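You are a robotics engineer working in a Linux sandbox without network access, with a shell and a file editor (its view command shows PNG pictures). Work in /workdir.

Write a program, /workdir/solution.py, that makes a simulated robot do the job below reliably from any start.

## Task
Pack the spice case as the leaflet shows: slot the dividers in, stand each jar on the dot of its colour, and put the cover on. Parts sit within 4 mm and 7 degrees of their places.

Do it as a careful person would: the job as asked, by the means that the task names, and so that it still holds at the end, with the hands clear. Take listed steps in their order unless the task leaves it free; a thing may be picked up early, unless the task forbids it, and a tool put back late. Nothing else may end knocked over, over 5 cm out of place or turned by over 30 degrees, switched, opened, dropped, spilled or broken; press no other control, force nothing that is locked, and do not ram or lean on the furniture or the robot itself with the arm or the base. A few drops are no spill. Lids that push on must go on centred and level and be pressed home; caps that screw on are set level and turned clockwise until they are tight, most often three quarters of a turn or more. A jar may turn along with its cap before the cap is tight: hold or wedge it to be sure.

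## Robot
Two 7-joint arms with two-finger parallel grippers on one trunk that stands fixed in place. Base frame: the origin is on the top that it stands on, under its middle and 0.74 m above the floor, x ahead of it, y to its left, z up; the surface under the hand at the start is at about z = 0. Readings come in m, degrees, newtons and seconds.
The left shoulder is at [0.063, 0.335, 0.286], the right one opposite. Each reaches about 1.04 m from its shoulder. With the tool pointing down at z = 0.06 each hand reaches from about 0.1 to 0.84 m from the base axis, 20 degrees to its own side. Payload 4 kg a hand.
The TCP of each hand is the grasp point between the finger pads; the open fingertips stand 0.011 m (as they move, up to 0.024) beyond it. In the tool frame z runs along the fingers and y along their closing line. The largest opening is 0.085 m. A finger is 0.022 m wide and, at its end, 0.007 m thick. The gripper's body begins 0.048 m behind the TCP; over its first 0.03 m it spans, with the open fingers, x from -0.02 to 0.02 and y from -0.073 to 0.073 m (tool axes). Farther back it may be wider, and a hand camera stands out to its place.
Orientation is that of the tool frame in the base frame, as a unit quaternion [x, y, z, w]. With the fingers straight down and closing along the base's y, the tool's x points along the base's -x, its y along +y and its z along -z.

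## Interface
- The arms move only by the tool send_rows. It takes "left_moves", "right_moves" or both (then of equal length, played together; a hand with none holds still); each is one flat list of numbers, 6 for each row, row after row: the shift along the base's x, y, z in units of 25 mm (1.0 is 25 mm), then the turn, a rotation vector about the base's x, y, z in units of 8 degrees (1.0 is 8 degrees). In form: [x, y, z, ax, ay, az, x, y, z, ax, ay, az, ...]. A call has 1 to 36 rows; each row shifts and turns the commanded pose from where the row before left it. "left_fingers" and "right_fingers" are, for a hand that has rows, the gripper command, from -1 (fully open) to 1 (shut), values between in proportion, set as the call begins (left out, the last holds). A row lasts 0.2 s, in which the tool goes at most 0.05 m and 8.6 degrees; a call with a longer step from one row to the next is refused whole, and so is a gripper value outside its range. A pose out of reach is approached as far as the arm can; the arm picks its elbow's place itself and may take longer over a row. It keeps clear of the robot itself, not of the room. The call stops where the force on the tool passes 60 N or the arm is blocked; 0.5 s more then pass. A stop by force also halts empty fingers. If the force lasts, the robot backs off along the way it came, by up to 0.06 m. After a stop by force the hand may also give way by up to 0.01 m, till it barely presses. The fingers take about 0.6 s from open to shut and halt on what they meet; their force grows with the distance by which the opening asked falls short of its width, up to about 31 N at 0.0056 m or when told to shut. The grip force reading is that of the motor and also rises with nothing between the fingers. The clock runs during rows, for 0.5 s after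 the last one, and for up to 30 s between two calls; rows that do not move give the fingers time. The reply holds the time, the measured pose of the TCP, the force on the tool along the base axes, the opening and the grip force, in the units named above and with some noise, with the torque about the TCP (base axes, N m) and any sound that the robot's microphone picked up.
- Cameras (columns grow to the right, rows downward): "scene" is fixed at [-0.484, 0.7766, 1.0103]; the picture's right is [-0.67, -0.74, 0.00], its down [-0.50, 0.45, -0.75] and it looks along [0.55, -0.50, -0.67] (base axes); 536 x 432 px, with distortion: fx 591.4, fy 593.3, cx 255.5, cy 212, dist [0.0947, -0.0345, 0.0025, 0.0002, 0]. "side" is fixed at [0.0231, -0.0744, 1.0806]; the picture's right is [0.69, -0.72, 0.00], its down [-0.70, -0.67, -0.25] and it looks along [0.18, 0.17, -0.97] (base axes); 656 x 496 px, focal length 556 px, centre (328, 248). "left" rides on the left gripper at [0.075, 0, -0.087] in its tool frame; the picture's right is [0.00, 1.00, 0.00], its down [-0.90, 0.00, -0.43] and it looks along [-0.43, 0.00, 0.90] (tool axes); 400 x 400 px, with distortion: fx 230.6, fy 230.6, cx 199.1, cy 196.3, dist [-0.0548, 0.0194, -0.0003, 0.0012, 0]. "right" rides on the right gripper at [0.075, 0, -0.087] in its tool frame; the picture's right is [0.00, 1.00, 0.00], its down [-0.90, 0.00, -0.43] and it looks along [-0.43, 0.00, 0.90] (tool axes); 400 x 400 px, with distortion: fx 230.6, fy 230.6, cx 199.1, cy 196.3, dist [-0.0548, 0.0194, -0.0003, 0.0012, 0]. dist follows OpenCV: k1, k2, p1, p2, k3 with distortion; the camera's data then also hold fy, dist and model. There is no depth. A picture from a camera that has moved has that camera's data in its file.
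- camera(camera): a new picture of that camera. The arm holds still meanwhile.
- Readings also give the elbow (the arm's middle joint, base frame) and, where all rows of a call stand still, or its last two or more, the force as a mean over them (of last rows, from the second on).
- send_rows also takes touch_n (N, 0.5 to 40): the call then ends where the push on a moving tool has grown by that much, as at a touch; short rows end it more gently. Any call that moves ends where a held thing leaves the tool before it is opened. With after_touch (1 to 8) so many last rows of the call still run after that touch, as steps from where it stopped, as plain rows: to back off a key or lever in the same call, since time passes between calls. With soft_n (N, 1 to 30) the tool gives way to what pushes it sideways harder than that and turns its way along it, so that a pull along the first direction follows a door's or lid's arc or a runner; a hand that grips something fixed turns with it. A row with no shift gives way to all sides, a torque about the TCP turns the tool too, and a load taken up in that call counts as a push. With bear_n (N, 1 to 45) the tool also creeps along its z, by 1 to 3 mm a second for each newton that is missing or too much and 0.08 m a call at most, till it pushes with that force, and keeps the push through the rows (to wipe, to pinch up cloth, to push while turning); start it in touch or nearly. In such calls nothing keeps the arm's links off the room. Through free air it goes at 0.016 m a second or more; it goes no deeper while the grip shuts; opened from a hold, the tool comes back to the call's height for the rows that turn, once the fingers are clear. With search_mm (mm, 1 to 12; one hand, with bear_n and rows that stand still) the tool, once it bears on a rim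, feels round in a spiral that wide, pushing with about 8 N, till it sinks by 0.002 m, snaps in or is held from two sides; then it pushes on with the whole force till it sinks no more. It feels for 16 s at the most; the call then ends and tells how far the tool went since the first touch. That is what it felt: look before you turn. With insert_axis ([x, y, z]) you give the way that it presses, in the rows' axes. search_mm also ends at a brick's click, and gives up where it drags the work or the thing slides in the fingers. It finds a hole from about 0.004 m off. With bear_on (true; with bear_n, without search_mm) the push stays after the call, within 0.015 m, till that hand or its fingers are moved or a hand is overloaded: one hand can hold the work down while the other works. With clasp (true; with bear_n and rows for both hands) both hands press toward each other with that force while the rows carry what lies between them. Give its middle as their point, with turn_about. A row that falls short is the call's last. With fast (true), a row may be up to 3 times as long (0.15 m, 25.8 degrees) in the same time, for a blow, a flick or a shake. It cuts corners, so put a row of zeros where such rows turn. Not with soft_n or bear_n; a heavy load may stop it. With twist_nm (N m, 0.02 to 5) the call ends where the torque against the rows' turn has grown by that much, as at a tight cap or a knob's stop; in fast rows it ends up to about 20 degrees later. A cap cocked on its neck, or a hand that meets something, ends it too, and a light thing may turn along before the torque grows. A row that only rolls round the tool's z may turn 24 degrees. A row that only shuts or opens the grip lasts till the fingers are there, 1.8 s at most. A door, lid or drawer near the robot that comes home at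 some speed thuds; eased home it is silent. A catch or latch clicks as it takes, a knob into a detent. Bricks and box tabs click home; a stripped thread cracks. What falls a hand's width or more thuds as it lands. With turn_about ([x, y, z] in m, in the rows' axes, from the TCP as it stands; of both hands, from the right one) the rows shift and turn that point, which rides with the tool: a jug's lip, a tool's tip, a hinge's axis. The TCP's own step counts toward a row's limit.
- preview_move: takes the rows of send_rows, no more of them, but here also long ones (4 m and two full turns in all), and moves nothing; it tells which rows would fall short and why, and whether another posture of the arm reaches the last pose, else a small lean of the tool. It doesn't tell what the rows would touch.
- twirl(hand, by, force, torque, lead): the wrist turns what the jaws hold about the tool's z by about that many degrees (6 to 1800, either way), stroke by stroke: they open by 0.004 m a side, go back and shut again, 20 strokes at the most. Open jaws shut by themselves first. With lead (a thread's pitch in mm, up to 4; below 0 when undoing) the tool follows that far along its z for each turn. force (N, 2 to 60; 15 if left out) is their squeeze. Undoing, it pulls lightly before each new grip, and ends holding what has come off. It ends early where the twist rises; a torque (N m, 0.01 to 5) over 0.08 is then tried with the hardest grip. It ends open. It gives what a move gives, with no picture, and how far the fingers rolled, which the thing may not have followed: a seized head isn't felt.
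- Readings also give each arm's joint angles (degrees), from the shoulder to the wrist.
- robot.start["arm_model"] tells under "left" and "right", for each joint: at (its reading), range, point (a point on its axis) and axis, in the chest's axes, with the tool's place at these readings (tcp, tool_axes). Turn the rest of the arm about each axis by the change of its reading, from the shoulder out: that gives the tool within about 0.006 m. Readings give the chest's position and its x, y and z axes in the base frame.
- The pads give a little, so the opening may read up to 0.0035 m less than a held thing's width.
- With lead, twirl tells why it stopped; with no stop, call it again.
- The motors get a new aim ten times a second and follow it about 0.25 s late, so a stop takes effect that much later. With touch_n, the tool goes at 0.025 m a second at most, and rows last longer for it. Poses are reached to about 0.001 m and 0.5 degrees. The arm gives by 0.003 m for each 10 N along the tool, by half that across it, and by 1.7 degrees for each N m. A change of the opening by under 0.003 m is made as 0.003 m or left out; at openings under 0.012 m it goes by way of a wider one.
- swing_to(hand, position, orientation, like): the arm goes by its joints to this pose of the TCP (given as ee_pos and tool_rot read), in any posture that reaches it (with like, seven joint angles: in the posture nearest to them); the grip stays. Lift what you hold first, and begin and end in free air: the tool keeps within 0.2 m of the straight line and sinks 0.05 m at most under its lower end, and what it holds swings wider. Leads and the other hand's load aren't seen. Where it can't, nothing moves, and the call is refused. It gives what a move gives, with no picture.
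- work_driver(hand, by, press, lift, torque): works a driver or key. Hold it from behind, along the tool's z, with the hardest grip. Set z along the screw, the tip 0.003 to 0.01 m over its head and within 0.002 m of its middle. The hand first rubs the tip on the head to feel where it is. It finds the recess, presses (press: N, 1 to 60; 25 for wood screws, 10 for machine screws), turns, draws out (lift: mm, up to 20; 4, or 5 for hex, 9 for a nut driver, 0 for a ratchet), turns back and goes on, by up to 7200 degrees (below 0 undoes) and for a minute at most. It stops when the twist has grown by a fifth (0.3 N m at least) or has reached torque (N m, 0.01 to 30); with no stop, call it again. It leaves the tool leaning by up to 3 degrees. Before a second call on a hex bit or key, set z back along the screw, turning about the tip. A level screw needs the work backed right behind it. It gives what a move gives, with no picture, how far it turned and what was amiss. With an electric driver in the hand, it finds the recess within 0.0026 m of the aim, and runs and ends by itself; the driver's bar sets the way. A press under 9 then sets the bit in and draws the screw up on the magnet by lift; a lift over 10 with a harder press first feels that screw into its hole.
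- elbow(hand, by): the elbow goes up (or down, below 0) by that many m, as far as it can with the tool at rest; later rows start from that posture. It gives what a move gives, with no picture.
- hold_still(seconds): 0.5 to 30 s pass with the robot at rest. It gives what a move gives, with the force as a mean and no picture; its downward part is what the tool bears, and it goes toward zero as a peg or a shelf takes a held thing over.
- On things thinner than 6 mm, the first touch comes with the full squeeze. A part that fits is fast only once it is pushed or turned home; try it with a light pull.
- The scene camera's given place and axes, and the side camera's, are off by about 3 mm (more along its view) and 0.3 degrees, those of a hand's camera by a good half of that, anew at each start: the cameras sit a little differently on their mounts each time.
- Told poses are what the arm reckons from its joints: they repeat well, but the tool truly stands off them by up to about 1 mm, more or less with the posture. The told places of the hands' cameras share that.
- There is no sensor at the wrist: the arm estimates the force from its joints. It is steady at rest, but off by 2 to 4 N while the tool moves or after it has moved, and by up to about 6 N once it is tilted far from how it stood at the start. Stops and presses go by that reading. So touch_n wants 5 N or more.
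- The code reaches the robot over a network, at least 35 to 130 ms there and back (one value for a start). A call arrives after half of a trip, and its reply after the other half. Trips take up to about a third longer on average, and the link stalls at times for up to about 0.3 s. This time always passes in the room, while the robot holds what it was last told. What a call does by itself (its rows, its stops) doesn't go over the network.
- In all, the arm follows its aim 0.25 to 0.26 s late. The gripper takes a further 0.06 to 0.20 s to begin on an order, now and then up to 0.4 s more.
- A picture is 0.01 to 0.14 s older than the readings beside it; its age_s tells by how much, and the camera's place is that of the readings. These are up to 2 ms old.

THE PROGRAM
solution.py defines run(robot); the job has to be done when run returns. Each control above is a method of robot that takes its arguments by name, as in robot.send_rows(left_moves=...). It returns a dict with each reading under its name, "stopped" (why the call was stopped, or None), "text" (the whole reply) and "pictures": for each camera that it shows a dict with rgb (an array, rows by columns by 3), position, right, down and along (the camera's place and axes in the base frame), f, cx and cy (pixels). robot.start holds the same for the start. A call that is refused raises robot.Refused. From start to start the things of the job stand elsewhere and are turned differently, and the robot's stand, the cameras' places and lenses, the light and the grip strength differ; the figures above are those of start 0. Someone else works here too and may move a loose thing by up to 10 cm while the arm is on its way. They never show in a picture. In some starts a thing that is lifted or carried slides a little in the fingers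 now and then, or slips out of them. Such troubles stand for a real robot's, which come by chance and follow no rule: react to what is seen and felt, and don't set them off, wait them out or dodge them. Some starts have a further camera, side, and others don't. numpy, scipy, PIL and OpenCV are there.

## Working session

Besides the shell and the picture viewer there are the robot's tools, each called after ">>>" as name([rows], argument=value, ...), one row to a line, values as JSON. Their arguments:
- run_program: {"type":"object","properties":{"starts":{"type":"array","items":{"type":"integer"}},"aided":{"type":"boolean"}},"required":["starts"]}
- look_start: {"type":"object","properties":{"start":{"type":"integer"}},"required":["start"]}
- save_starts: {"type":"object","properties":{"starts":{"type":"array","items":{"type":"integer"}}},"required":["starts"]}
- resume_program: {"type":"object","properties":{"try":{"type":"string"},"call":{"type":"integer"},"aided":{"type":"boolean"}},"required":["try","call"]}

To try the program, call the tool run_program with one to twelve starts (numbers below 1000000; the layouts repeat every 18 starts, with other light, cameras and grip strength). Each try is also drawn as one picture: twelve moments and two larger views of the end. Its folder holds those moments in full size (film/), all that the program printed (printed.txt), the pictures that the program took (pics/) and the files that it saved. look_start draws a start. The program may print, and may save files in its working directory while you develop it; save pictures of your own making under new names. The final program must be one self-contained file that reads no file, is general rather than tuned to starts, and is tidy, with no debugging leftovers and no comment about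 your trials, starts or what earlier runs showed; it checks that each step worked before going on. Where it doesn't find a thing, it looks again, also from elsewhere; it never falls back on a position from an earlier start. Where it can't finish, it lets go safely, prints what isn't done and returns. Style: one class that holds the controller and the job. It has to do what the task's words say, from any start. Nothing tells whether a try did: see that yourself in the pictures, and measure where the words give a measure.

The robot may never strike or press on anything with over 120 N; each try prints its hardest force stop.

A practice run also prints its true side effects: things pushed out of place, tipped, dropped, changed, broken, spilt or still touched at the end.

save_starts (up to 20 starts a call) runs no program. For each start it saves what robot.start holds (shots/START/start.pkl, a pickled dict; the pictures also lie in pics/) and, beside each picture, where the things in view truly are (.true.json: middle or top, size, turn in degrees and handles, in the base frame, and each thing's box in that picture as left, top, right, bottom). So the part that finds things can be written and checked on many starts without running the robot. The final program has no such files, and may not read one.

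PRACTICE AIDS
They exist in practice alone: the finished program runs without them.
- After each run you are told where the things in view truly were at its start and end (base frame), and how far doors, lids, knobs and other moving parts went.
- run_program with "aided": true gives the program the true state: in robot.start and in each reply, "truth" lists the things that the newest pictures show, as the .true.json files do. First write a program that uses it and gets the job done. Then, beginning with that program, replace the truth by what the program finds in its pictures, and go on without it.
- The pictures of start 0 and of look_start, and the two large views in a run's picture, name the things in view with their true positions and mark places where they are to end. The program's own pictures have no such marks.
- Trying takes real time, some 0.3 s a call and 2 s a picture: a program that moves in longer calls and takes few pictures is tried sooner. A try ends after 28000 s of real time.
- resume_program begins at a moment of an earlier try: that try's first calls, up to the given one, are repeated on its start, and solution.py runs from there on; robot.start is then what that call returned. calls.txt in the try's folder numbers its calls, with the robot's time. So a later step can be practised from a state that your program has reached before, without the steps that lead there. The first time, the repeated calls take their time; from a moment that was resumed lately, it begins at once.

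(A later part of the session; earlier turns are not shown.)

```bash
cd /workdir; cat src/c_find.py src/d_move.py
```

```text
    # ------------------------------------------------------------------ finding things

    def evidence(self, pictures, look, points):
        """How much the pictures show a look at these points (rows by columns by 3)."""
        total = count = 0.0
        for picture in pictures:
            pixels, _, inside = self.project(picture, points)
            pixels = pixels.astype(np.float32)
            inside = inside * cv2.remap(picture.clear, pixels, None, cv2.INTER_NEAREST)
            total = total + inside * cv2.remap(self.match(picture, look), pixels, None, cv2.INTER_LINEAR)
            count = count + inside
        return (total / (count + 0.1)).astype(np.float32)

    def colouring(self, name, pose, pictures):
        """How well the pictures' colours fit the thing at a pose, from 0 to 1."""
        groups = [np.mean([self.evidence(pictures, look, apply(pose, [[point]])) for look, point in group])
                  for group in self.shapes[name].marks]
        return np.prod(groups) ** (1 / len(groups))

    def scan(self, name, pictures, area):
        """Poses in an area (x from, x to, y from, y to) at which all groups of the thing's marks fit, best first."""
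        step, marks = 0.004, self.shapes[name].marks
        pad = int(max(norm(point) for group in marks for _, point in group) / step) + 2
        xs, ys = (np.arange(low - pad * step, high + pad * step, step) for low, high in (area[:2], area[2:]))
        floor = np.dstack([*np.meshgrid(xs, ys, indexing="ij"), np.zeros((len(xs), len(ys)))])
        layers, peaks = {}, []

        def layer(look, point):
            i, j, k = np.round(point / step).astype(int)
            if (look, k) not in layers:
                layers[look, k] = self.evidence(pictures, look, floor + (0, 0, k * step))
            return layers[look, k][pad + i:len(xs) - pad + i, pad + j:len(ys) - pad + j]

        for stance in self.stances(name):
            score = np.prod([np.mean([layer(look, apply(stance, [point])[0]) for look, point in group], 0) for group in marks], 0)
            tops = np.argwhere((score == cv2.dilate(score, np.ones((9, 9)))) & (score > 0.25 ** len(marks)))
            for i, j in tops[np.argsort(-score[tuple(tops.T)])[:10]]:
                peaks.append((score[i, j], shift(xs[pad + i], ys[pad + j]) @ stance))
        return [pose for _, pose in sorted(peaks, key=lambda peak: -peak[0])]

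    @staticmethod
    def alike(name, a, b, distance, degrees):
        """Whether two poses of a thing are nearly the same, its symmetries aside."""
        turned = angle(a[:3, 2], b[:3, 2])
        if name not in JARS:
            twist = angle(a[:3, 0], b[:3, 0])
            turned = max(turned, twist if name == "case" else min(twist, 180 - twist))
        return turned < degrees and norm(middle(a) - middle(b)) < distance

    @staticmethod
    def stances(name):
        """The ways in which a thing can rest on or just above the table."""
        if name in JARS:
            return [shift(z=0.005)] + [shift(z=0.029) @ turn(z=z) @ turn(y=90) @ shift(z=-0.035) for z in range(0, 360, 30)]
        if name == "leaflet":
            return [turn(z=z) for z in range(-30, 31, 5)]
        if name == "case":
            return [turn(z=z) for z in range(0, 360, 6)]
        return [shift(z=0.008) @ turn(z=z) for z in range(0, 180, 4)]

    def loose_guess(self, name, pose, scale=1.0):
        """A guess for a thing that rests somewhere near a pose."""
        if name in JARS:
            spread, axes = (0.005, 0.005, 0.005, 9, 9, 0), pose @ shift(z=0.035)
        elif name in DIVIDERS:
            spread, axes = (0.005, 0.004, 0.003, 1, 0.5, 3), pose @ shift(z=0.022)
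        elif name == "cover":
            spread, axes = (0.006, 0.006, 0.003, 2.5, 2.5, 3), pose @ shift(z=0.04)
        else:
            pose = axes = shift(z=-pose[2, 3]) @ pose
            spread = (0.005, 0.005, 0.001, 0, 0, 3)
        return self.guess(name, pose, np.multiply(spread, scale), axes)

    def others(self, *names):
        """The poses of all things but the named ones, a held one included."""
        poses = dict(self.things)
        if self.load:
            poses[self.load.name] = self.tool[self.load.hand] @ self.load.grip
        return {name: pose for name, pose in poses.items() if name not in names}

    def refine(self, name, pose, pictures):
        """Fits a thing that rests near a pose, and rates how well edges and colours bear it out."""
        guess = self.fit([self.loose_guess(name, pose)], pictures, self.others(name))[0]
        if guess.quality > 0.4:
            guess = self.fit([self.loose_guess(name, guess.pose, 0.6)], pictures, self.others(name))[0]
        guess.colour = self.colouring(name, guess.pose, pictures)
        return guess

    def candidates(self, name, pictures, area, rivals):
        """Fits at the most promising poses that no other thing takes up, as far as the pictures bear them out."""
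        body = np.array([point for _, point in self.shapes[name].marks[0]])
        solids = self.solids(self.others("leaflet", *rivals))
        tried, guesses = [], []
        for pose in self.scan(name, pictures, area) if pictures else ():
            sure = len(rivals) == 1 and any(guess.quality > 0.58 and guess.colour > 0.62 for guess in guesses)
            if len(tried) >= (3 if sure else 16):
                break
            if not any(self.alike(name, pose, other, 0.02, 25) for other in tried) \
                    and np.mean(self.gap(apply(pose, body), solids) < 0.006) < 0.45:
                tried.append(pose)
                guesses.append(self.refine(name, pose, pictures))
        return [guess for guess in guesses if guess.quality > 0.48 and guess.quality + guess.colour > 1]

    def find(self, name, pictures, area=TABLE):
        """Notes the pose at which the thing fits the pictures best; tells whether it fits anywhere.

        The long divider is found together with the cross ones: a part of it looks like one of them, and both in a row like it.
        """
        def worth(choice):
            chosen = [guess for guess in choice if guess]
            if any(self.gap(middle(a.pose), self.solids({b.name: b.pose})) < 0.015 for a, b in itertools.permutations(chosen, 2)):
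                return -1
            return sum((2 * guess.quality + guess.colour - 1.4) * (1.5 if guess.name == LONG else 1) for guess in chosen)

        rivals = DIVIDERS if name == LONG else (name,)
        found = {kind: self.candidates(kind, pictures, area, rivals) for kind in {name, rivals[0]}}
        choice = max(itertools.product(*([*found.get(each, found[rivals[0]]), None] for each in rivals)), key=worth)
        for each, guess in zip(rivals, choice):
            if guess and (each == name or all(choice)):
                self.things[each], self.sources[each] = guess.pose, pictures
        return choice[-1] is not None

    # ------------------------------------------------------------------ the arms

    def note(self, reply):
        """Keeps the readings of a reply; tells whether its call ran through."""
        for hand in HANDS:
            self.tool[hand] = shift(*reply[hand + "_ee_pos"])
            self.tool[hand][:3, :3] = Rotation.from_quat(reply[hand + "_tool_rot"]).as_matrix()
            self.width[hand] = reply[hand + "_grip_width"]
            self.elbow[hand] = np.array(reply[hand + "_elbow"])
            self.joints[hand] = reply[hand + "_joint angles"]
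        return not reply.get("stopped")

    def span(self, hand, poses):
        """From the shoulder to the wrist."""
        return poses[..., :3, 3] - WRIST * poses[..., :3, 2] - self.shoulder[hand]

    def split(self, hand, poses):
        """A tool's orientation as its lean from straight down, the arm's bearing, and the roll against that bearing."""
        axis, x = poses[..., :3, 2], poses[..., :3, 0]
        level = x - (axis - UP) * x[..., 2:] / (axis[..., 2:] - 1)
        bearing = heading(self.span(hand, poses))
        return swing(-UP, axis), bearing, wrap(heading(level) - bearing)

    def roll(self, hand):
        """The tool's present roll, counted on past half a turn."""
        rough = self.roll_sense[hand] * (self.joints[hand][6] + 0.6 * self.joints[hand][4])
        return rough + wrap(self.split(hand, self.tool[hand])[2] - rough)

    def strain(self, hand, poses):
        """A cost that rises toward the limits of the arm and is infinite beyond them."""
        span = self.span(hand, poses)
        length, line = norm(span, axis=-1), unit(span)
        cosine = np.clip((length ** 2 + FOREARM ** 2 - UPPER_ARM ** 2) / (2 * length * FOREARM), -1, 1)[..., None]
        bend = angle(cosine * line - np.sqrt(1 - cosine ** 2) * unit(UP - line * line[..., 2:]), poses[..., :3, 2])
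        cost = (excess(0.275 - length, 0.025) + excess(length - 0.66, 0.05) + excess(bend - 95, 15)
                + excess(np.abs(self.split(hand, poses)[2]) - 130, 35))
        return np.where((length > 0.249) & (length < 0.72) & (bend < 116), cost, np.inf)

    def obstacles(self, *skipped):
        """The solids of the robot's mast and arm bases and of the things on the table."""
        solids = [(shift(z=0.03), (0.052, 0.03)), (shift(-0.03, 0, 0.09), (0.095, 0.028, 0.018)),
                  (shift(-0.014, 0, 0.1) @ turn(y=-12.5) @ shift(z=0.4), (0.025, 0.4))]
        solids += [(shift(*self.shoulder[hand][:2], 0.16), (0.052, 0.17)) for hand in HANDS]
        return solids + self.solids({name: pose for name, pose in self.things.items() if name not in skipped})

    def arm_solids(self, hand):
        """The solids of an arm as it stands, with its load."""
        solids = self.hand_solids(self.tool[hand], self.width[hand])
        for end in (self.shoulder[hand], self.shoulder[hand] + self.span(hand, self.tool[hand])):
            link = end - self.elbow[hand]
            solids.append((shift(*(end - link / 2)) @ turn(*swing(UP, unit(link))), (0.05, norm(link) / 2)))
        if self.holds(hand):
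            solids += self.solids({self.load.name: self.tool[hand] @ self.load.grip})
        return solids

    def load_balls(self, name, grip):
        """Small balls along the edges of a held thing, in the tool frame."""
        edges = self.shapes[name].edges
        points = edges[::5, 0] if name in JARS else np.linspace(edges[:, 0], edges[:, 1], 4, endpoint=False).reshape(-1, 3)
        return np.column_stack([apply(grip, points), np.full(len(points), 0.001)])

    def clearance(self, poses, balls, solids):
        """For each tool pose, the least distance of the balls from the table and the solids."""
        points = apply(np.asarray(poses), balls[:, :3])
        return (np.minimum(points[..., 2], self.gap(points, solids)) - balls[:, 3]).min(-1)

    def sweep(self, hand, start, goal, roll):
        """Poses along a line that bends round the shoulder; the wrist rolls the way that keeps it in its range."""
        (lean_a, bearing_a, roll_a), (lean_b, bearing_b, roll_b) = self.split(hand, start), self.split(hand, goal)
        yaw = bearing_a + roll + wrap(roll_a - roll)
        spin = bearing_b + roll_b - yaw
        if abs(wrap(spin)) < 20:
            spin = wrap(spin)
        line = goal[:3, 3] - start[:3, 3]
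        count = int(np.ceil(max(norm(line) / 0.035, np.hypot(spin, norm(lean_b - lean_a)) / 7.5, 1)))
        poses = []
        for t in np.arange(1, count) / count:
            pose = shift(*(start[:3, 3] + t * line)) @ turn(*(lean_a + t * (lean_b - lean_a))) @ turn(z=yaw + t * spin + 180) @ DOWN
            span = self.span(hand, pose)
            lack = np.sqrt(max(0.255 ** 2 - span[2] ** 2, 0.15 ** 2)) - norm(span[:2])
            poses.append(shift(*(max(lack, 0) * unit(span[:2]))) @ pose)
        return poses + [goal], yaw + spin - bearing_b

    def route(self, hand, start, goal, roll, balls, solids):
        """Poses that lead up, across and down, as low as keeps the balls clear; None if there is no room."""
        ends = np.array([start, goal])
        lowest = (apply(ends, balls[:, :3])[..., 2] - balls[:, 3]).min(1)
        level = (ends[:, 2, 3] + np.maximum(CRUISE - lowest, 0)).max()
        best = (0.008, None)
        for rise, lead in itertools.product((0, 0.05, 0.1, 0.16), (None, 0, 1)):
            stops = [shift(z=level + rise - pose[2, 3]) @ pose for pose in ends]
            if lead is not None:
                stops.insert(1, shift(*(stops[1 - lead] - stops[lead])[:3, 3] / 2) @ stops[lead])
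            stops = [start, *stops, goal]
            path, allowance, rolled = [], [], roll
            for i, (a, b) in enumerate(zip(stops, stops[1:])):
                if not near(a, b, 1e-4, 0.01):
                    leg, rolled = self.sweep(hand, a, b, rolled)
                    path += leg
                    allowance += [0.01 if i in (0, len(stops) - 2) else 0] * len(leg)
            if norm(self.span(hand, np.array(path)), axis=-1).max() < 0.725:
                room = (self.clearance(path, balls, solids) + allowance).min()
                if room > best[0] + 0.002:
                    best = (room, path)
            if best[0] > 0.025:
                break
        return best[1]

    def way(self, hand, goal):
        """A route for the hand from where it is, or None."""
        if near(self.tool[hand], goal, 0.02, 10):
            return [goal]
        balls = self.hand_balls(self.width[hand])
        if self.holds(hand):
            balls = np.vstack([balls, self.load_balls(self.load.name, self.load.grip)])
        return self.route(hand, self.tool[hand], goal, self.roll(hand), balls, self.obstacles() + self.arm_solids(OTHER[hand]))

    def rows(self, hand, poses):
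        chain = np.array([self.tool[hand], *poses])
        return np.hstack([np.diff(chain[:, :3, 3], axis=0) / 0.025, rotvec(chain[1:] @ inv(chain[:-1])) / 8])

    def in_reach(self, hand, poses):
        kept = np.unique(np.linspace(len(poses) - 1, 0, 36).round().astype(int))
        try:
            reply = self.robot.preview_move(**{hand + "_moves": self.rows(hand, [poses[i] for i in kept]).ravel().tolist()})
        except self.robot.Refused:
            return False
        return "fall short" not in reply["text"]

    def follow(self, hand, poses, step=0.04, **options):
        """Moves through the poses in rows of at most one step; tells whether nothing stopped the hand."""
        rows = []
        for row in self.rows(hand, poses):
            count = int(np.ceil(max(norm(row[:3]) * 0.025 / step, norm(row[3:]) * 8 / 8.4, 1e-6)))
            rows += [row / count] * count
        rows.append(np.zeros(6))
        return all(self.note(self.robot.send_rows(**{hand + "_moves": np.ravel(rows[i:i + 36]).tolist()}, **options))
                   for i in range(0, len(rows), 36))

    def settle(self, hand, goal, touch=10):
        """Feels its way straight to a pose close by and corrects what is left over."""
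        for _ in range(3):
            if near(self.tool[hand], goal, 0.0004, 0.3) or not self.follow(hand, [goal], step=0.005, touch_n=touch):
                break
        return near(self.tool[hand], goal, 0.004, 3)

    def travel(self, hand, goal):
        path = self.way(hand, goal)
        return bool(path) and self.follow(hand, path) and near(self.tool[hand], goal, 0.015, 6)

    def fingers(self, hand, opening):
        self.note(self.robot.send_rows(**{hand + "_moves": [0.0] * 6, hand + "_fingers": 1 - 2 * opening / OPEN}))

    def park(self, hand):
        """Takes the hand to its own side and, if it is empty, brings its elbow back up."""
        home = HOME[hand]
        if not self.holds(hand):
            self.watched = None
        if not near(self.tool[hand], home, 0.02, 8) and not self.travel(hand, home):
            self.follow(hand, [shift(z=max(0.3 - self.tool[hand][2, 3], 0)) @ self.tool[hand]], touch_n=20)
            self.travel(hand, home)
        askew = max(abs(self.joints[hand][2]), abs(self.joints[hand][4])) > 30
        if not self.holds(hand) and (askew or not near(self.tool[hand], home, 0.02, 8)) and self.tool[hand][2, 3] > 0.25:
            self.swing_to(hand, home)

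    def swing_to(self, hand, pose):
        try:
            self.note(self.robot.swing_to(hand=hand, position=pose[:3, 3].tolist(), like=POSTURE,
                                          orientation=Rotation.from_matrix(pose[:3, :3]).as_quat().tolist()))
        except self.robot.Refused:
            self.note(self.robot.elbow(hand=hand, by=0.2))

    def holds(self, hand):
        return self.load is not None and self.load.hand == hand

    # ------------------------------------------------------------------ looking

    def look(self, hand):
        return self.develop(hand, self.robot.camera(camera=hand)["pictures"][hand])

    @staticmethod
    def view_pose(target, distance, bearing, slope):
        """The tool pose whose camera sees a target from a distance, along a bearing and at a slope from the vertical."""
        eye = shift(*target) @ turn(z=bearing) @ turn(y=-slope) @ shift(z=distance)
        return eye @ turn(y=12) @ DOWN @ shift(*-CAMERA_MOUNT[:3, 3])

    def go_to_view(self, hand, points, distances, slopes, bearing_cost, keep_off=()):
        """Takes the hand to the handiest pose from which its camera sees most of the points."""
        options = list(itertools.product(distances, range(0, 360, 15), slopes))
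        poses = np.array([self.view_pose(points.mean(0), *option) for option in options])
        arms = self.arm_solids(OTHER[hand])
        room = self.clearance(poses, self.hand_balls(OPEN), self.obstacles() + arms + list(keep_off))
        costs = self.strain(hand, poses) + np.where(room > 0.03, excess(0.05 - room, 0.02), np.inf)
        for i in np.flatnonzero(np.isfinite(costs)):
            distance, bearing, slope = options[i]
            eye = (poses[i] @ CAMERA_MOUNT)[:3, 3]
            costs[i] += (3 * self.hidden(eye, points, self.obstacles() + arms, -0.003).mean() + bearing_cost(bearing)
                         + 10 * distance + abs(slope - slopes[0]) / 30 + abs(wrap(bearing + SIDE[hand] * 90)) / 180)
        for i in np.argsort(costs)[:min(6, np.isfinite(costs).sum())]:
            path = self.way(hand, poses[i])
            if path and self.in_reach(hand, path):
                return self.follow(hand, path)
        return False

    def look_round(self, target, distance, count):
        """Pictures of a point from different sides, taken by a free hand."""
        hand = OTHER[self.load.hand] if self.load else min(HANDS, key=lambda h: norm(self.shoulder[h] - target))
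        self.park(OTHER[hand])
        pictures = []

        def sameness(bearing):
            return sum(excess(80 - abs(wrap(bearing - heading(self.eye(p)[:3, 2]))), 40) for p in pictures)

        for _ in range(count):
            if self.go_to_view(hand, np.array(circle(0.02, target[2] + 0.015, *target[:2], 6)), [distance], (30, 15, 45), sameness):
                pictures.append(self.look(hand))
        return pictures

    def look_over_table(self):
        """Pictures of the whole table, taken by the free hands."""
        self.overview = []
        for hand in HANDS:
            self.park(hand)
        for hand in HANDS:
            if not self.holds(hand):
                self.overview += [self.look(hand) for view in SURVEY[hand] if self.travel(hand, self.view_pose(*view))]
                self.park(hand)

    def search(self, name, pictures=(), place=None):
        """Finds a thing anew: near a place, in the given pictures and in new ones, and then on the whole table."""
        self.things.pop(name, None)
        if place is not None:
            pictures = [*pictures, *self.look_round(place * (1, 1, 0) + 0.03 * UP, 0.36, 2)]
            if self.find(name, pictures, np.repeat(place[:2], 2) + (-0.2, 0.2, -0.2, 0.2)):
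                return True
        self.look_over_table()
        if self.find(name, self.overview):
            return True
        for x, y in itertools.product((0.15, 0.5), (-0.55, -0.2, 0.15, 0.5)):
            if self.find(name, self.look_round(np.array([x, y, 0.02]), 0.34, 2), (x - 0.25, x + 0.25, y - 0.25, y + 0.25)):
                return True
        return False

    def survey(self):
        """Calibrates the hand cameras, finds the things and reads the colours of the case's dots."""
        for hand in HANDS:
            x, y, z = self.tool[hand][:3, 3]
            self.fingers(hand, OPEN)
            self.follow(hand, [shift(0.36 - x, SIDE[hand] * np.clip(SIDE[hand] * y, 0.25, 0.5) - y, 0.33 - z) @ self.tool[hand]])
        for hand in HANDS:
            self.swing_to(hand, HOME[hand])
        self.look_over_table()
        for hand in HANDS:
            self.calibrate(hand, [picture for picture in self.overview if picture.hand == hand])
        for name in ("leaflet", "case", "cover", LONG, *CROSS, *JARS):
            if name not in self.things:
                self.find(name, self.overview)
        if "leaflet" not in self.things:
            self.search("leaflet")
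        if "case" not in self.things and not self.search("case"):
            raise RuntimeError("the case is nowhere to be seen")
        if not self.read_dots(self.sources["case"]) and not self.read_dots(self.look_round(middle(self.things["case"]), 0.3, 3)):
            raise RuntimeError("the colours of the dots cannot be read")

    def read_dots(self, pictures):
        """Gives each jar the cell whose dot has its colour; tells whether the colours were plain to see."""
        case, walls = self.things["case"], self.solids({"case": self.things["case"]})
        scores = np.zeros((len(JARS), len(CELLS)))
        for j, cell in enumerate(CELLS):
            points = apply(case, circle(0.009, FLOOR, *cell, 6))
            views = [p for p in pictures if not self.hidden(self.eye(p)[:3, 3], points, walls, -0.001).any()]
            if views:
                scores[:, j] = [self.evidence(views, jar, points[None]).mean() for jar in JARS]
        jars, cells = linear_sum_assignment(-scores)
        self.cells = {JARS[i]: CELLS[j] for i, j in zip(jars, cells)}
        self.shapes["case"] = self.case_shape()
        return np.sort(scores[jars, cells])[1] > 0.3
```

```bash
cd /workdir; cat src/e_job.py
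```

```text
    # ------------------------------------------------------------------ planning

    def grasps(self, name):
        """Tool poses in the thing's frame, the width that the fingers close on, and the opening to come in with."""
        def grasp(point, spin, lean, depth, width):
            return shift(*point) @ turn(z=spin) @ turn(y=lean) @ DOWN @ shift(z=depth - fingertip(width))

        def corner(lean):
            """How far the corner of a leaning finger lies below the middle of its tip."""
            return 0.011 * abs(np.sin(np.radians(lean)))

        pose = self.things[name]
        if name == "cover":
            return [grasp((0, 0, 0.052 + corner(lean)), spin, lean, 0, 0.006)
                    for spin in (0, 180) for lean in (0, -10, 10, -20, 20)], 0.006, 0.03
        if name in DIVIDERS:
            return [grasp((x, 0, 0.022 + corner(lean)), spin, lean, 0, 0.003) for x in ((0,) if name == LONG else (-0.022, 0.022))
                    for spin in (0, 180) for lean in range(-36, 37, 6)], 0.003, 0.024
        if pose[2, 2] > 0.7:
            return [grasp((0, 0, 0.0625), spin, lean, (0.01 - corner(lean)) / np.cos(np.radians(lean)), 0.036)
                    for spin in range(0, 360, 15) for lean in (0, -12, 12, -20, 20, -28, 28, -36, 36)], 0.036, 0.056
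        top = heading(pose[2, :2])
        return [grasp((0, 0, 0.026), top + spin + 90 - 90 * s, s * lean, 0.008, 0.05)
                for s in (-1, 1) for spin in range(-16, 17, 8) for lean in range(30, 141, 10)], 0.05, 0.07

    def places(self, name):
        """The poses at which a thing sits in the case."""
        if name in JARS:
            place, turns = shift(*self.cells[name], FLOOR), range(0, 360, 15)
        elif name in CROSS:
            place, turns = shift((CROSS.index(name) - 0.5) * CELL, 0, FLOOR), (90, -90)
        else:
            place, turns = shift(z=FLOOR if name == LONG else COVER_SEAT), (0, 180)
        return np.array([self.things["case"] @ place @ turn(z=z) for z in turns])

    def free_spots(self, name):
        """Points of bare table with room round them, handy for an arm and not far from the thing."""
        spots = np.array(list(itertools.product(np.arange(0.14, 0.56, 0.02), np.arange(-0.66, 0.66, 0.02), [0])))
        bare = self.evidence(self.overview, "table", spots[:, None] + [(0, 0, 0), *circle(0.04, 0, count=8)]).min(1)
        room = self.gap(spots + 0.03 * UP, self.obstacles(name))
        reach = np.min([norm(spots[:, :2] - self.shoulder[hand][:2], axis=1) for hand in HANDS], 0)
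        costs = (excess(0.6 - bare, 0.2) + excess(0.1 - room, 0.03) + ((reach - 0.38) / 0.1) ** 2
                 + 3 * norm(spots - self.things[name][:3, 3], axis=1) + 3 * norm(spots - self.things["case"][:3, 3], axis=1))
        chosen = []
        for i in np.argsort(costs):
            if len(chosen) < 5 and room[i] > 0.05 and bare[i] > 0.25 and all(norm(spots[i] - spot) > 0.06 for spot in chosen):
                chosen.append(spots[i])
        return chosen

    def crowding(self, name, poses, stations, margin):
        """A cost for a hand that comes close to other things at its stations (distance back, opening)."""
        solids = self.obstacles(name)
        room = np.min([self.clearance(poses @ shift(z=-back), self.hand_balls(opening), solids) for back, opening in stations], 0)
        rear = np.array([ball for ball in self.hand_balls(OPEN) if ball[2] < -0.09])
        return np.where(room > 0.001, 3 * excess(margin - room, margin), np.inf) + excess(CRUISE - self.clearance(poses, rear, []), 0.03)

    def pick_costs(self, name, picks, width, opening):
        """The cost of taking a thing with each hand (rows) and each of the tool poses (columns)."""
        crowding = self.crowding(name, picks, ((0, width), (0, opening), (0.035, OPEN), (0.09, OPEN)), 0.015)
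        return np.array([crowding + np.maximum(self.strain(hand, picks), self.strain(hand, picks @ shift(z=-0.09)))
                         + 2 * norm(picks[:, :2, 3] - self.shoulder[hand][:2], axis=1) for hand in HANDS])

    def put_costs(self, hand, name, starts, grasps, goals, width):
        """The cost of carrying a thing from tool poses with their grasps (rows) to each of the goals (columns)."""
        puts = goals[None] @ grasps[:, None]
        costs = np.maximum(self.strain(hand, puts), self.strain(hand, shift(z=0.09) @ puts))
        costs += np.abs(self.split(hand, puts)[2] - self.split(hand, starts)[2][:, None]) / 300 + 0.3 * puts[..., 0, 1] ** 2
        usable = np.isfinite(costs)
        if usable.any():
            costs[usable] += self.crowding(name, puts[usable], ((0, width + 0.009), (0.05, width + 0.009), (0.09, OPEN)), 0.008)
        return costs

    def options(self, name, goals):
        """The ways of taking a thing to one of the goals, best first."""
        grasps, width, opening = self.grasps(name)
        grasps = np.array(grasps)
        picks = self.things[name] @ grasps
        lean = (angle(picks[:, :3, 2], -UP) / (25 if self.things[name][2, 2] > 0.7 else 70)) ** 2
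        options = []
        for hand, costs in zip(HANDS, self.pick_costs(name, picks, width, opening)):
            costs += lean + np.abs(self.split(hand, picks)[2] - self.roll(hand)) / 720
            usable = np.flatnonzero(np.isfinite(costs))
            if len(usable) and len(goals):
                for i, row in zip(usable, self.put_costs(hand, name, picks[usable], grasps[usable], np.array(goals), width)):
                    if np.isfinite(row.min()):
                        options.append(SimpleNamespace(name=name, hand=hand, grasp=grasps[i], goal=goals[row.argmin()],
                                                       width=width, opening=opening, cost=costs[i] + row.min()))
        return sorted(options, key=lambda option: option.cost)

    def plan(self, name, goals):
        """The best way of taking a thing to one of the goals for which there is a route that the arm can follow."""
        failed = []
        for plan in self.options(name, goals):
            hand, pick, put = plan.hand, self.things[name] @ plan.grasp, plan.goal @ plan.grasp
            if any(h == hand and near(pick, pose, 0.03, 16) for h, pose in failed):
                continue
            self.park(OTHER[hand])
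            arm = self.arm_solids(OTHER[hand])
            loaded = np.vstack([self.hand_balls(plan.width), self.load_balls(name, inv(plan.grasp))])
            there = self.way(hand, pick @ shift(z=-0.09))
            across = self.route(hand, shift(z=0.04) @ pick, shift(z=0.08) @ put, self.split(hand, pick)[2], loaded, self.obstacles(name) + arm)
            if there and across and self.in_reach(hand, [*there, pick, *across, put]):
                return plan
            failed.append((hand, pick))
            if len(failed) == 12:
                break
        return None

    def detour(self, name):
        """A move on the table that makes a thing easier to pack: standing it up, laying it better or clearing a jar from beside it."""
        here = self.things[name][:3, 3]
        beside = sorted((jar for jar in JARS if jar in self.things and norm(self.things[jar][:3, 3] - here) < 0.16),
                        key=lambda jar: norm(self.things[jar][:3, 3] - here))
        for jar in beside:
            spots, pose = self.free_spots(jar), self.things[jar]
            plan = self.plan(jar, [shift(*spot) @ turn(z=z) for spot in spots for z in range(0, 360, 20)])
            if not plan and pose[2, 2] < 0.7:
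                grasps, width, opening = self.grasps(jar)
                slanted = np.array([grasp for grasp in grasps if 35 < angle(grasp[:3, 2], -UP) < 55])
                laid = [shift(*spot + 0.025 * UP) @ turn(z=z) @ shift(*-middle(pose)) @ pose for spot in spots for z in range(0, 360, 20)]
                laid.sort(key=lambda goal: self.pick_costs(jar, goal @ slanted, width, opening).min())
                plan = self.plan(jar, laid[:6]) or self.plan(jar, laid[6:24])
            if plan:
                return plan
        return None

    # ------------------------------------------------------------------ handling

    def back_off(self, hand):
        self.follow(hand, [self.tool[hand] @ shift(z=-0.04), self.tool[hand] @ shift(z=-0.09)], step=0.02)
        self.fingers(hand, OPEN)

    def pick(self, plan):
        """Takes a thing, looking at it twice on the way in; tells whether it is held."""
        hand, name = plan.hand, plan.name
        for back in (0.09, 0.035):
            before = self.things[name]
            station = before @ plan.grasp @ shift(z=-back)
            if not (self.travel(hand, station) if back == 0.09 else self.follow(hand, [station], step=0.015)):
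                return False
            picture = self.look(hand)
            alone = self.refine(name, before, [picture])
            if alone.quality < 0.5 or name in JARS and alone.colour < 0.3 or not self.alike(name, before, alone.pose, 0.012, 15):
                self.follow(hand, [self.tool[hand] @ shift(z=back - 0.09)])
                self.search(name, [picture], middle(before))
                return False
            self.sources[name] = [picture, *self.sources[name]]
            self.things[name] = self.refine(name, before, self.sources[name]).pose
        pick = self.things[name] @ plan.grasp
        self.fingers(hand, plan.opening)
        if self.settle(hand, pick @ shift(z=-0.028)) and self.settle(hand, pick):
            self.fingers(hand, 0)
            if abs(self.width[hand] - plan.width) < 0.0012 + 0.06 * plan.width:
                self.load = SimpleNamespace(hand=hand, name=name, width=plan.width, grip=inv(plan.grasp), origin=self.things.pop(name))
                self.follow(hand, [shift(z=0.04) @ self.tool[hand]], step=0.01)
                return self.gripping()
            self.fingers(hand, plan.opening)
        self.back_off(hand)
        self.search(name, place=middle(self.things[name]))
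        return False

    def gripping(self):
        """Whether the load is still between the fingers; if it has slipped out, it is looked for."""
        if self.load and self.width[self.load.hand] < 0.5 * self.load.width:
            load, self.load = self.load, None
            place = middle(self.tool[load.hand] @ load.grip)
            self.robot.hold_still(seconds=3)
            self.follow(load.hand, [shift(z=0.04) @ self.tool[load.hand]])
            self.fingers(load.hand, OPEN)
            self.search(load.name, place=place)
        return self.load is not None

    def release(self):
        load, self.load = self.load, None
        self.things[load.name], self.sources[load.name] = self.tool[load.hand] @ load.grip, []
        self.fingers(load.hand, load.width + 0.009)
        self.back_off(load.hand)

    def pictures(self, hand):
        """What a hand's camera shows, and the other's if it is watching."""
        return [self.look(hand)] + ([self.look(OTHER[hand])] if self.watched is not None else [])

    def sight(self, with_case=True):
        """Measures the load in the fingers and the case together; tells for each whether it was seen."""
        load, pictures = self.load, self.pictures(self.load.hand)
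        tool, best = pictures[0].tool, None
        for scale in (1, 3):
            spread = (0.003 * scale, 0.0003, 0.003 * scale, 1.5 if load.name in JARS else 0.4, 3.5 * scale, 0.3)
            guesses = [self.guess(load.name, tool @ load.grip, spread, tool @ shift(z=0.015))]
            guesses += [self.loose_guess("case", self.things["case"], 0.7)] * with_case
            self.fit(guesses, pictures, self.others(*(guess.name for guess in guesses)))
            if not best or guesses[0].quality > best[0].quality:
                best = guesses
            if best[0].quality > 0.62:
                break
        seen = [guess.quality > 0.45 for guess in best]
        if seen[0]:
            load.grip = inv(tool) @ best[0].pose
        if with_case and seen[1]:
            self.things["case"] = best[1].pose
        return seen

    def best_place(self):
        """The load's place in the case that suits the hand best, or None if it can reach none."""
        load, places = self.load, self.places(self.load.name)
        costs = self.put_costs(load.hand, load.name, self.tool[load.hand][None], inv(load.grip)[None], places, load.width)[0]
        costs -= 2 * np.array([near(self.tool[load.hand], place @ inv(load.grip), 0.2, 8) for place in places])
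        return places[costs.argmin()] if np.isfinite(costs.min()) else None

    def hover(self, goal):
        """The tool's pose when the load is just above all that is in the case."""
        top = CAPS if set(JARS) & set(self.packed) else RIM
        return shift(z=top + 0.008 - goal[2, 3]) @ goal @ inv(self.load.grip)

    def watch(self, goal):
        """Has the free hand look at the load and the case from the side, clear of the other hand's way down and up."""
        load = self.load
        if self.watched is None:
            put = goal @ inv(load.grip)
            points = np.vstack([apply(self.tool[load.hand], self.load_balls(load.name, load.grip)[::4, :3]),
                                apply(self.things["case"], rectangle(0.0875, 0.059, RIM) + rectangle(0.0875, 0.059, 0))])
            across = heading(put[:3, 1])
            if self.go_to_view(OTHER[load.hand], points, (0.28, 0.32), (55, 45, 35),
                               lambda bearing: 2 * np.sin(np.radians(bearing - across)) ** 2,
                               self.hand_solids(put, load.width) + self.hand_solids(put @ shift(z=-0.09), OPEN)):
                self.watched = self.tool[load.hand]

    def aim(self):
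        """Brings the load over its place until the pictures show it there; returns that place, or None."""
        hand = self.load.hand
        for _ in range(6):
            goal = self.best_place()
            if goal is None:
                break
            if self.watched is not None and not near(self.watched, self.hover(goal), 0.02, 12):
                self.park(OTHER[hand])
            arrived = self.travel(hand, self.hover(goal))
            if arrived:
                self.watch(goal)
                load_seen, case_seen = self.sight()
            if not self.gripping():
                break
            if not arrived or not load_seen:
                self.park(OTHER[hand])
            elif not case_seen:
                self.park(OTHER[hand])
                if not self.search("case", place=middle(self.things["case"])):
                    raise RuntimeError("the case is nowhere to be seen")
            elif self.best_place() is not None and near(self.tool[hand], self.hover(self.best_place()), 0.005, 3):
                return self.best_place()
        return None

    def misfit(self, name, pose):
        """How a pose differs from the thing's place in the case: sideways, in height and in angle."""
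        places = self.places(name)
        error = inv(places[np.argmax(places[:, :3, 0] @ pose[:3, 0])]) @ pose
        return norm(middle(error)[:2]), error[2, 3], angle(error[:3, 2], UP) if name in JARS else norm(rotvec(error))

    def lower(self, goal, offset, touch):
        """Lowers the load from above its place, first just past the rim and then home; tells whether it got there."""
        load = self.load
        aside = shift(*offset * unit(np.cross(self.tool[load.hand][:3, 1], UP)))
        if not self.settle(load.hand, aside @ shift(z=RIM + 0.004 - goal[2, 3]) @ goal @ inv(load.grip)):
            return False
        for height in (0,) if load.name in JARS else (RIM - 0.01 - goal[2, 3], 0):
            self.follow(load.hand, [aside @ shift(z=height - 0.001) @ goal @ inv(load.grip)], step=0.003, touch_n=touch)
            if self.width[load.hand] < 0.5 * load.width or not all(self.sight()):
                return False
            sideways, high, turned = self.misfit(load.name, self.tool[load.hand] @ load.grip)
            if sideways > 0.0035 or high > height + 0.0025 or turned > 3:
                return False
            places = self.places(load.name)
            goal, aside = places[np.argmax(places[:, :3, 0] @ goal[:3, 0])], np.eye(4)
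        return True

    def insert(self):
        """Puts the load in its place; where it catches, it is lifted and tried again a little to one side."""
        hand, name = self.load.hand, self.load.name
        for offset, touch in ((0, 7), (0, 9), (0.0012, 9), (-0.0012, 9), (0.0024, 12), (-0.0024, 12)):
            goal = self.aim()
            if goal is None:
                break
            if self.lower(goal, offset, touch):
                self.release()
                self.inspect(name, self.pictures(hand))
                break
            self.follow(hand, [shift(z=max(self.hover(goal)[2, 3] - self.tool[hand][2, 3], 0)) @ self.tool[hand]], step=0.01)
            if not self.gripping():
                break
        if self.watched is not None:
            self.park(OTHER[hand])
        if self.load:
            self.set_down(self.load.origin)

    def inspect(self, name, pictures):
        """Measures a thing that has been let go together with the case, from elsewhere too if need be."""
        place = middle(self.things[name])
        for _ in range(2):
            guesses = [self.loose_guess(each, self.things[each], 0.6) for each in (name, "case")]
            if pictures and min(guess.quality for guess in self.fit(guesses, pictures, self.others(name, "case"))) > 0.45:
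                self.things.update({guess.name: guess.pose for guess in guesses})
                self.sources[name] = pictures
                return
            pictures = self.look_round(place, 0.3, 2)
        self.search("case", pictures, place)
        self.search(name, pictures, place)

    def set_down(self, goal):
        """Sets the load down on the table."""
        load = self.load
        self.travel(load.hand, shift(z=0.04) @ goal @ inv(load.grip))
        if self.gripping():
            self.sight(with_case=False)
            self.settle(load.hand, shift(z=0.02) @ goal @ inv(load.grip))
            self.follow(load.hand, [shift(z=-0.002) @ goal @ inv(load.grip)], step=0.003, touch_n=7)
            self.release()

    # ------------------------------------------------------------------ the job

    def pack(self, name):
        """Works on a thing until the pictures show it in its place."""
        for _ in range(12):
            for each in ("case", name):
                if each not in self.things and not self.search(each):
                    raise RuntimeError(f"the {each} is nowhere to be seen")
            sideways, high, turned = self.misfit(name, self.things[name])
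            if sideways < 0.0035 and abs(high) < 0.003 and turned < 5:
                place = inv(self.things["case"]) @ self.places(name)[0]
                del self.things[name]
                self.packed[name] = place
                self.shapes["case"] = self.case_shape()
                return
            plan = self.plan(name, self.places(name))
            if plan:
                if self.pick(plan):
                    self.insert()
                continue
            plan = self.detour(name)
            if not plan:
                raise RuntimeError(f"no hand can take the {name}")
            if self.pick(plan):
                self.set_down(plan.goal)
        raise RuntimeError(f"the {name} does not go into its place")

    def effort(self, name):
        options = self.options(name, self.places(name)) if name in self.things else []
        return options[0].cost if options else np.inf

    def run(self):
        try:
            self.survey()
            for step in STEPS:
                while not set(step) <= set(self.packed):
                    self.pack(min((name for name in step if name not in self.packed), key=self.effort))
            print("The case is packed.")
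        except (RuntimeError, self.robot.Refused) as reason:
            print(f"Stopped: {reason}. Not packed: {', '.join(name for step in STEPS for name in step if name not in self.packed)}.")
            if self.load:
                self.set_down(self.load.origin)
        for hand in HANDS:
            self.park(hand)


def run(robot):
    Packer(robot).run()
```

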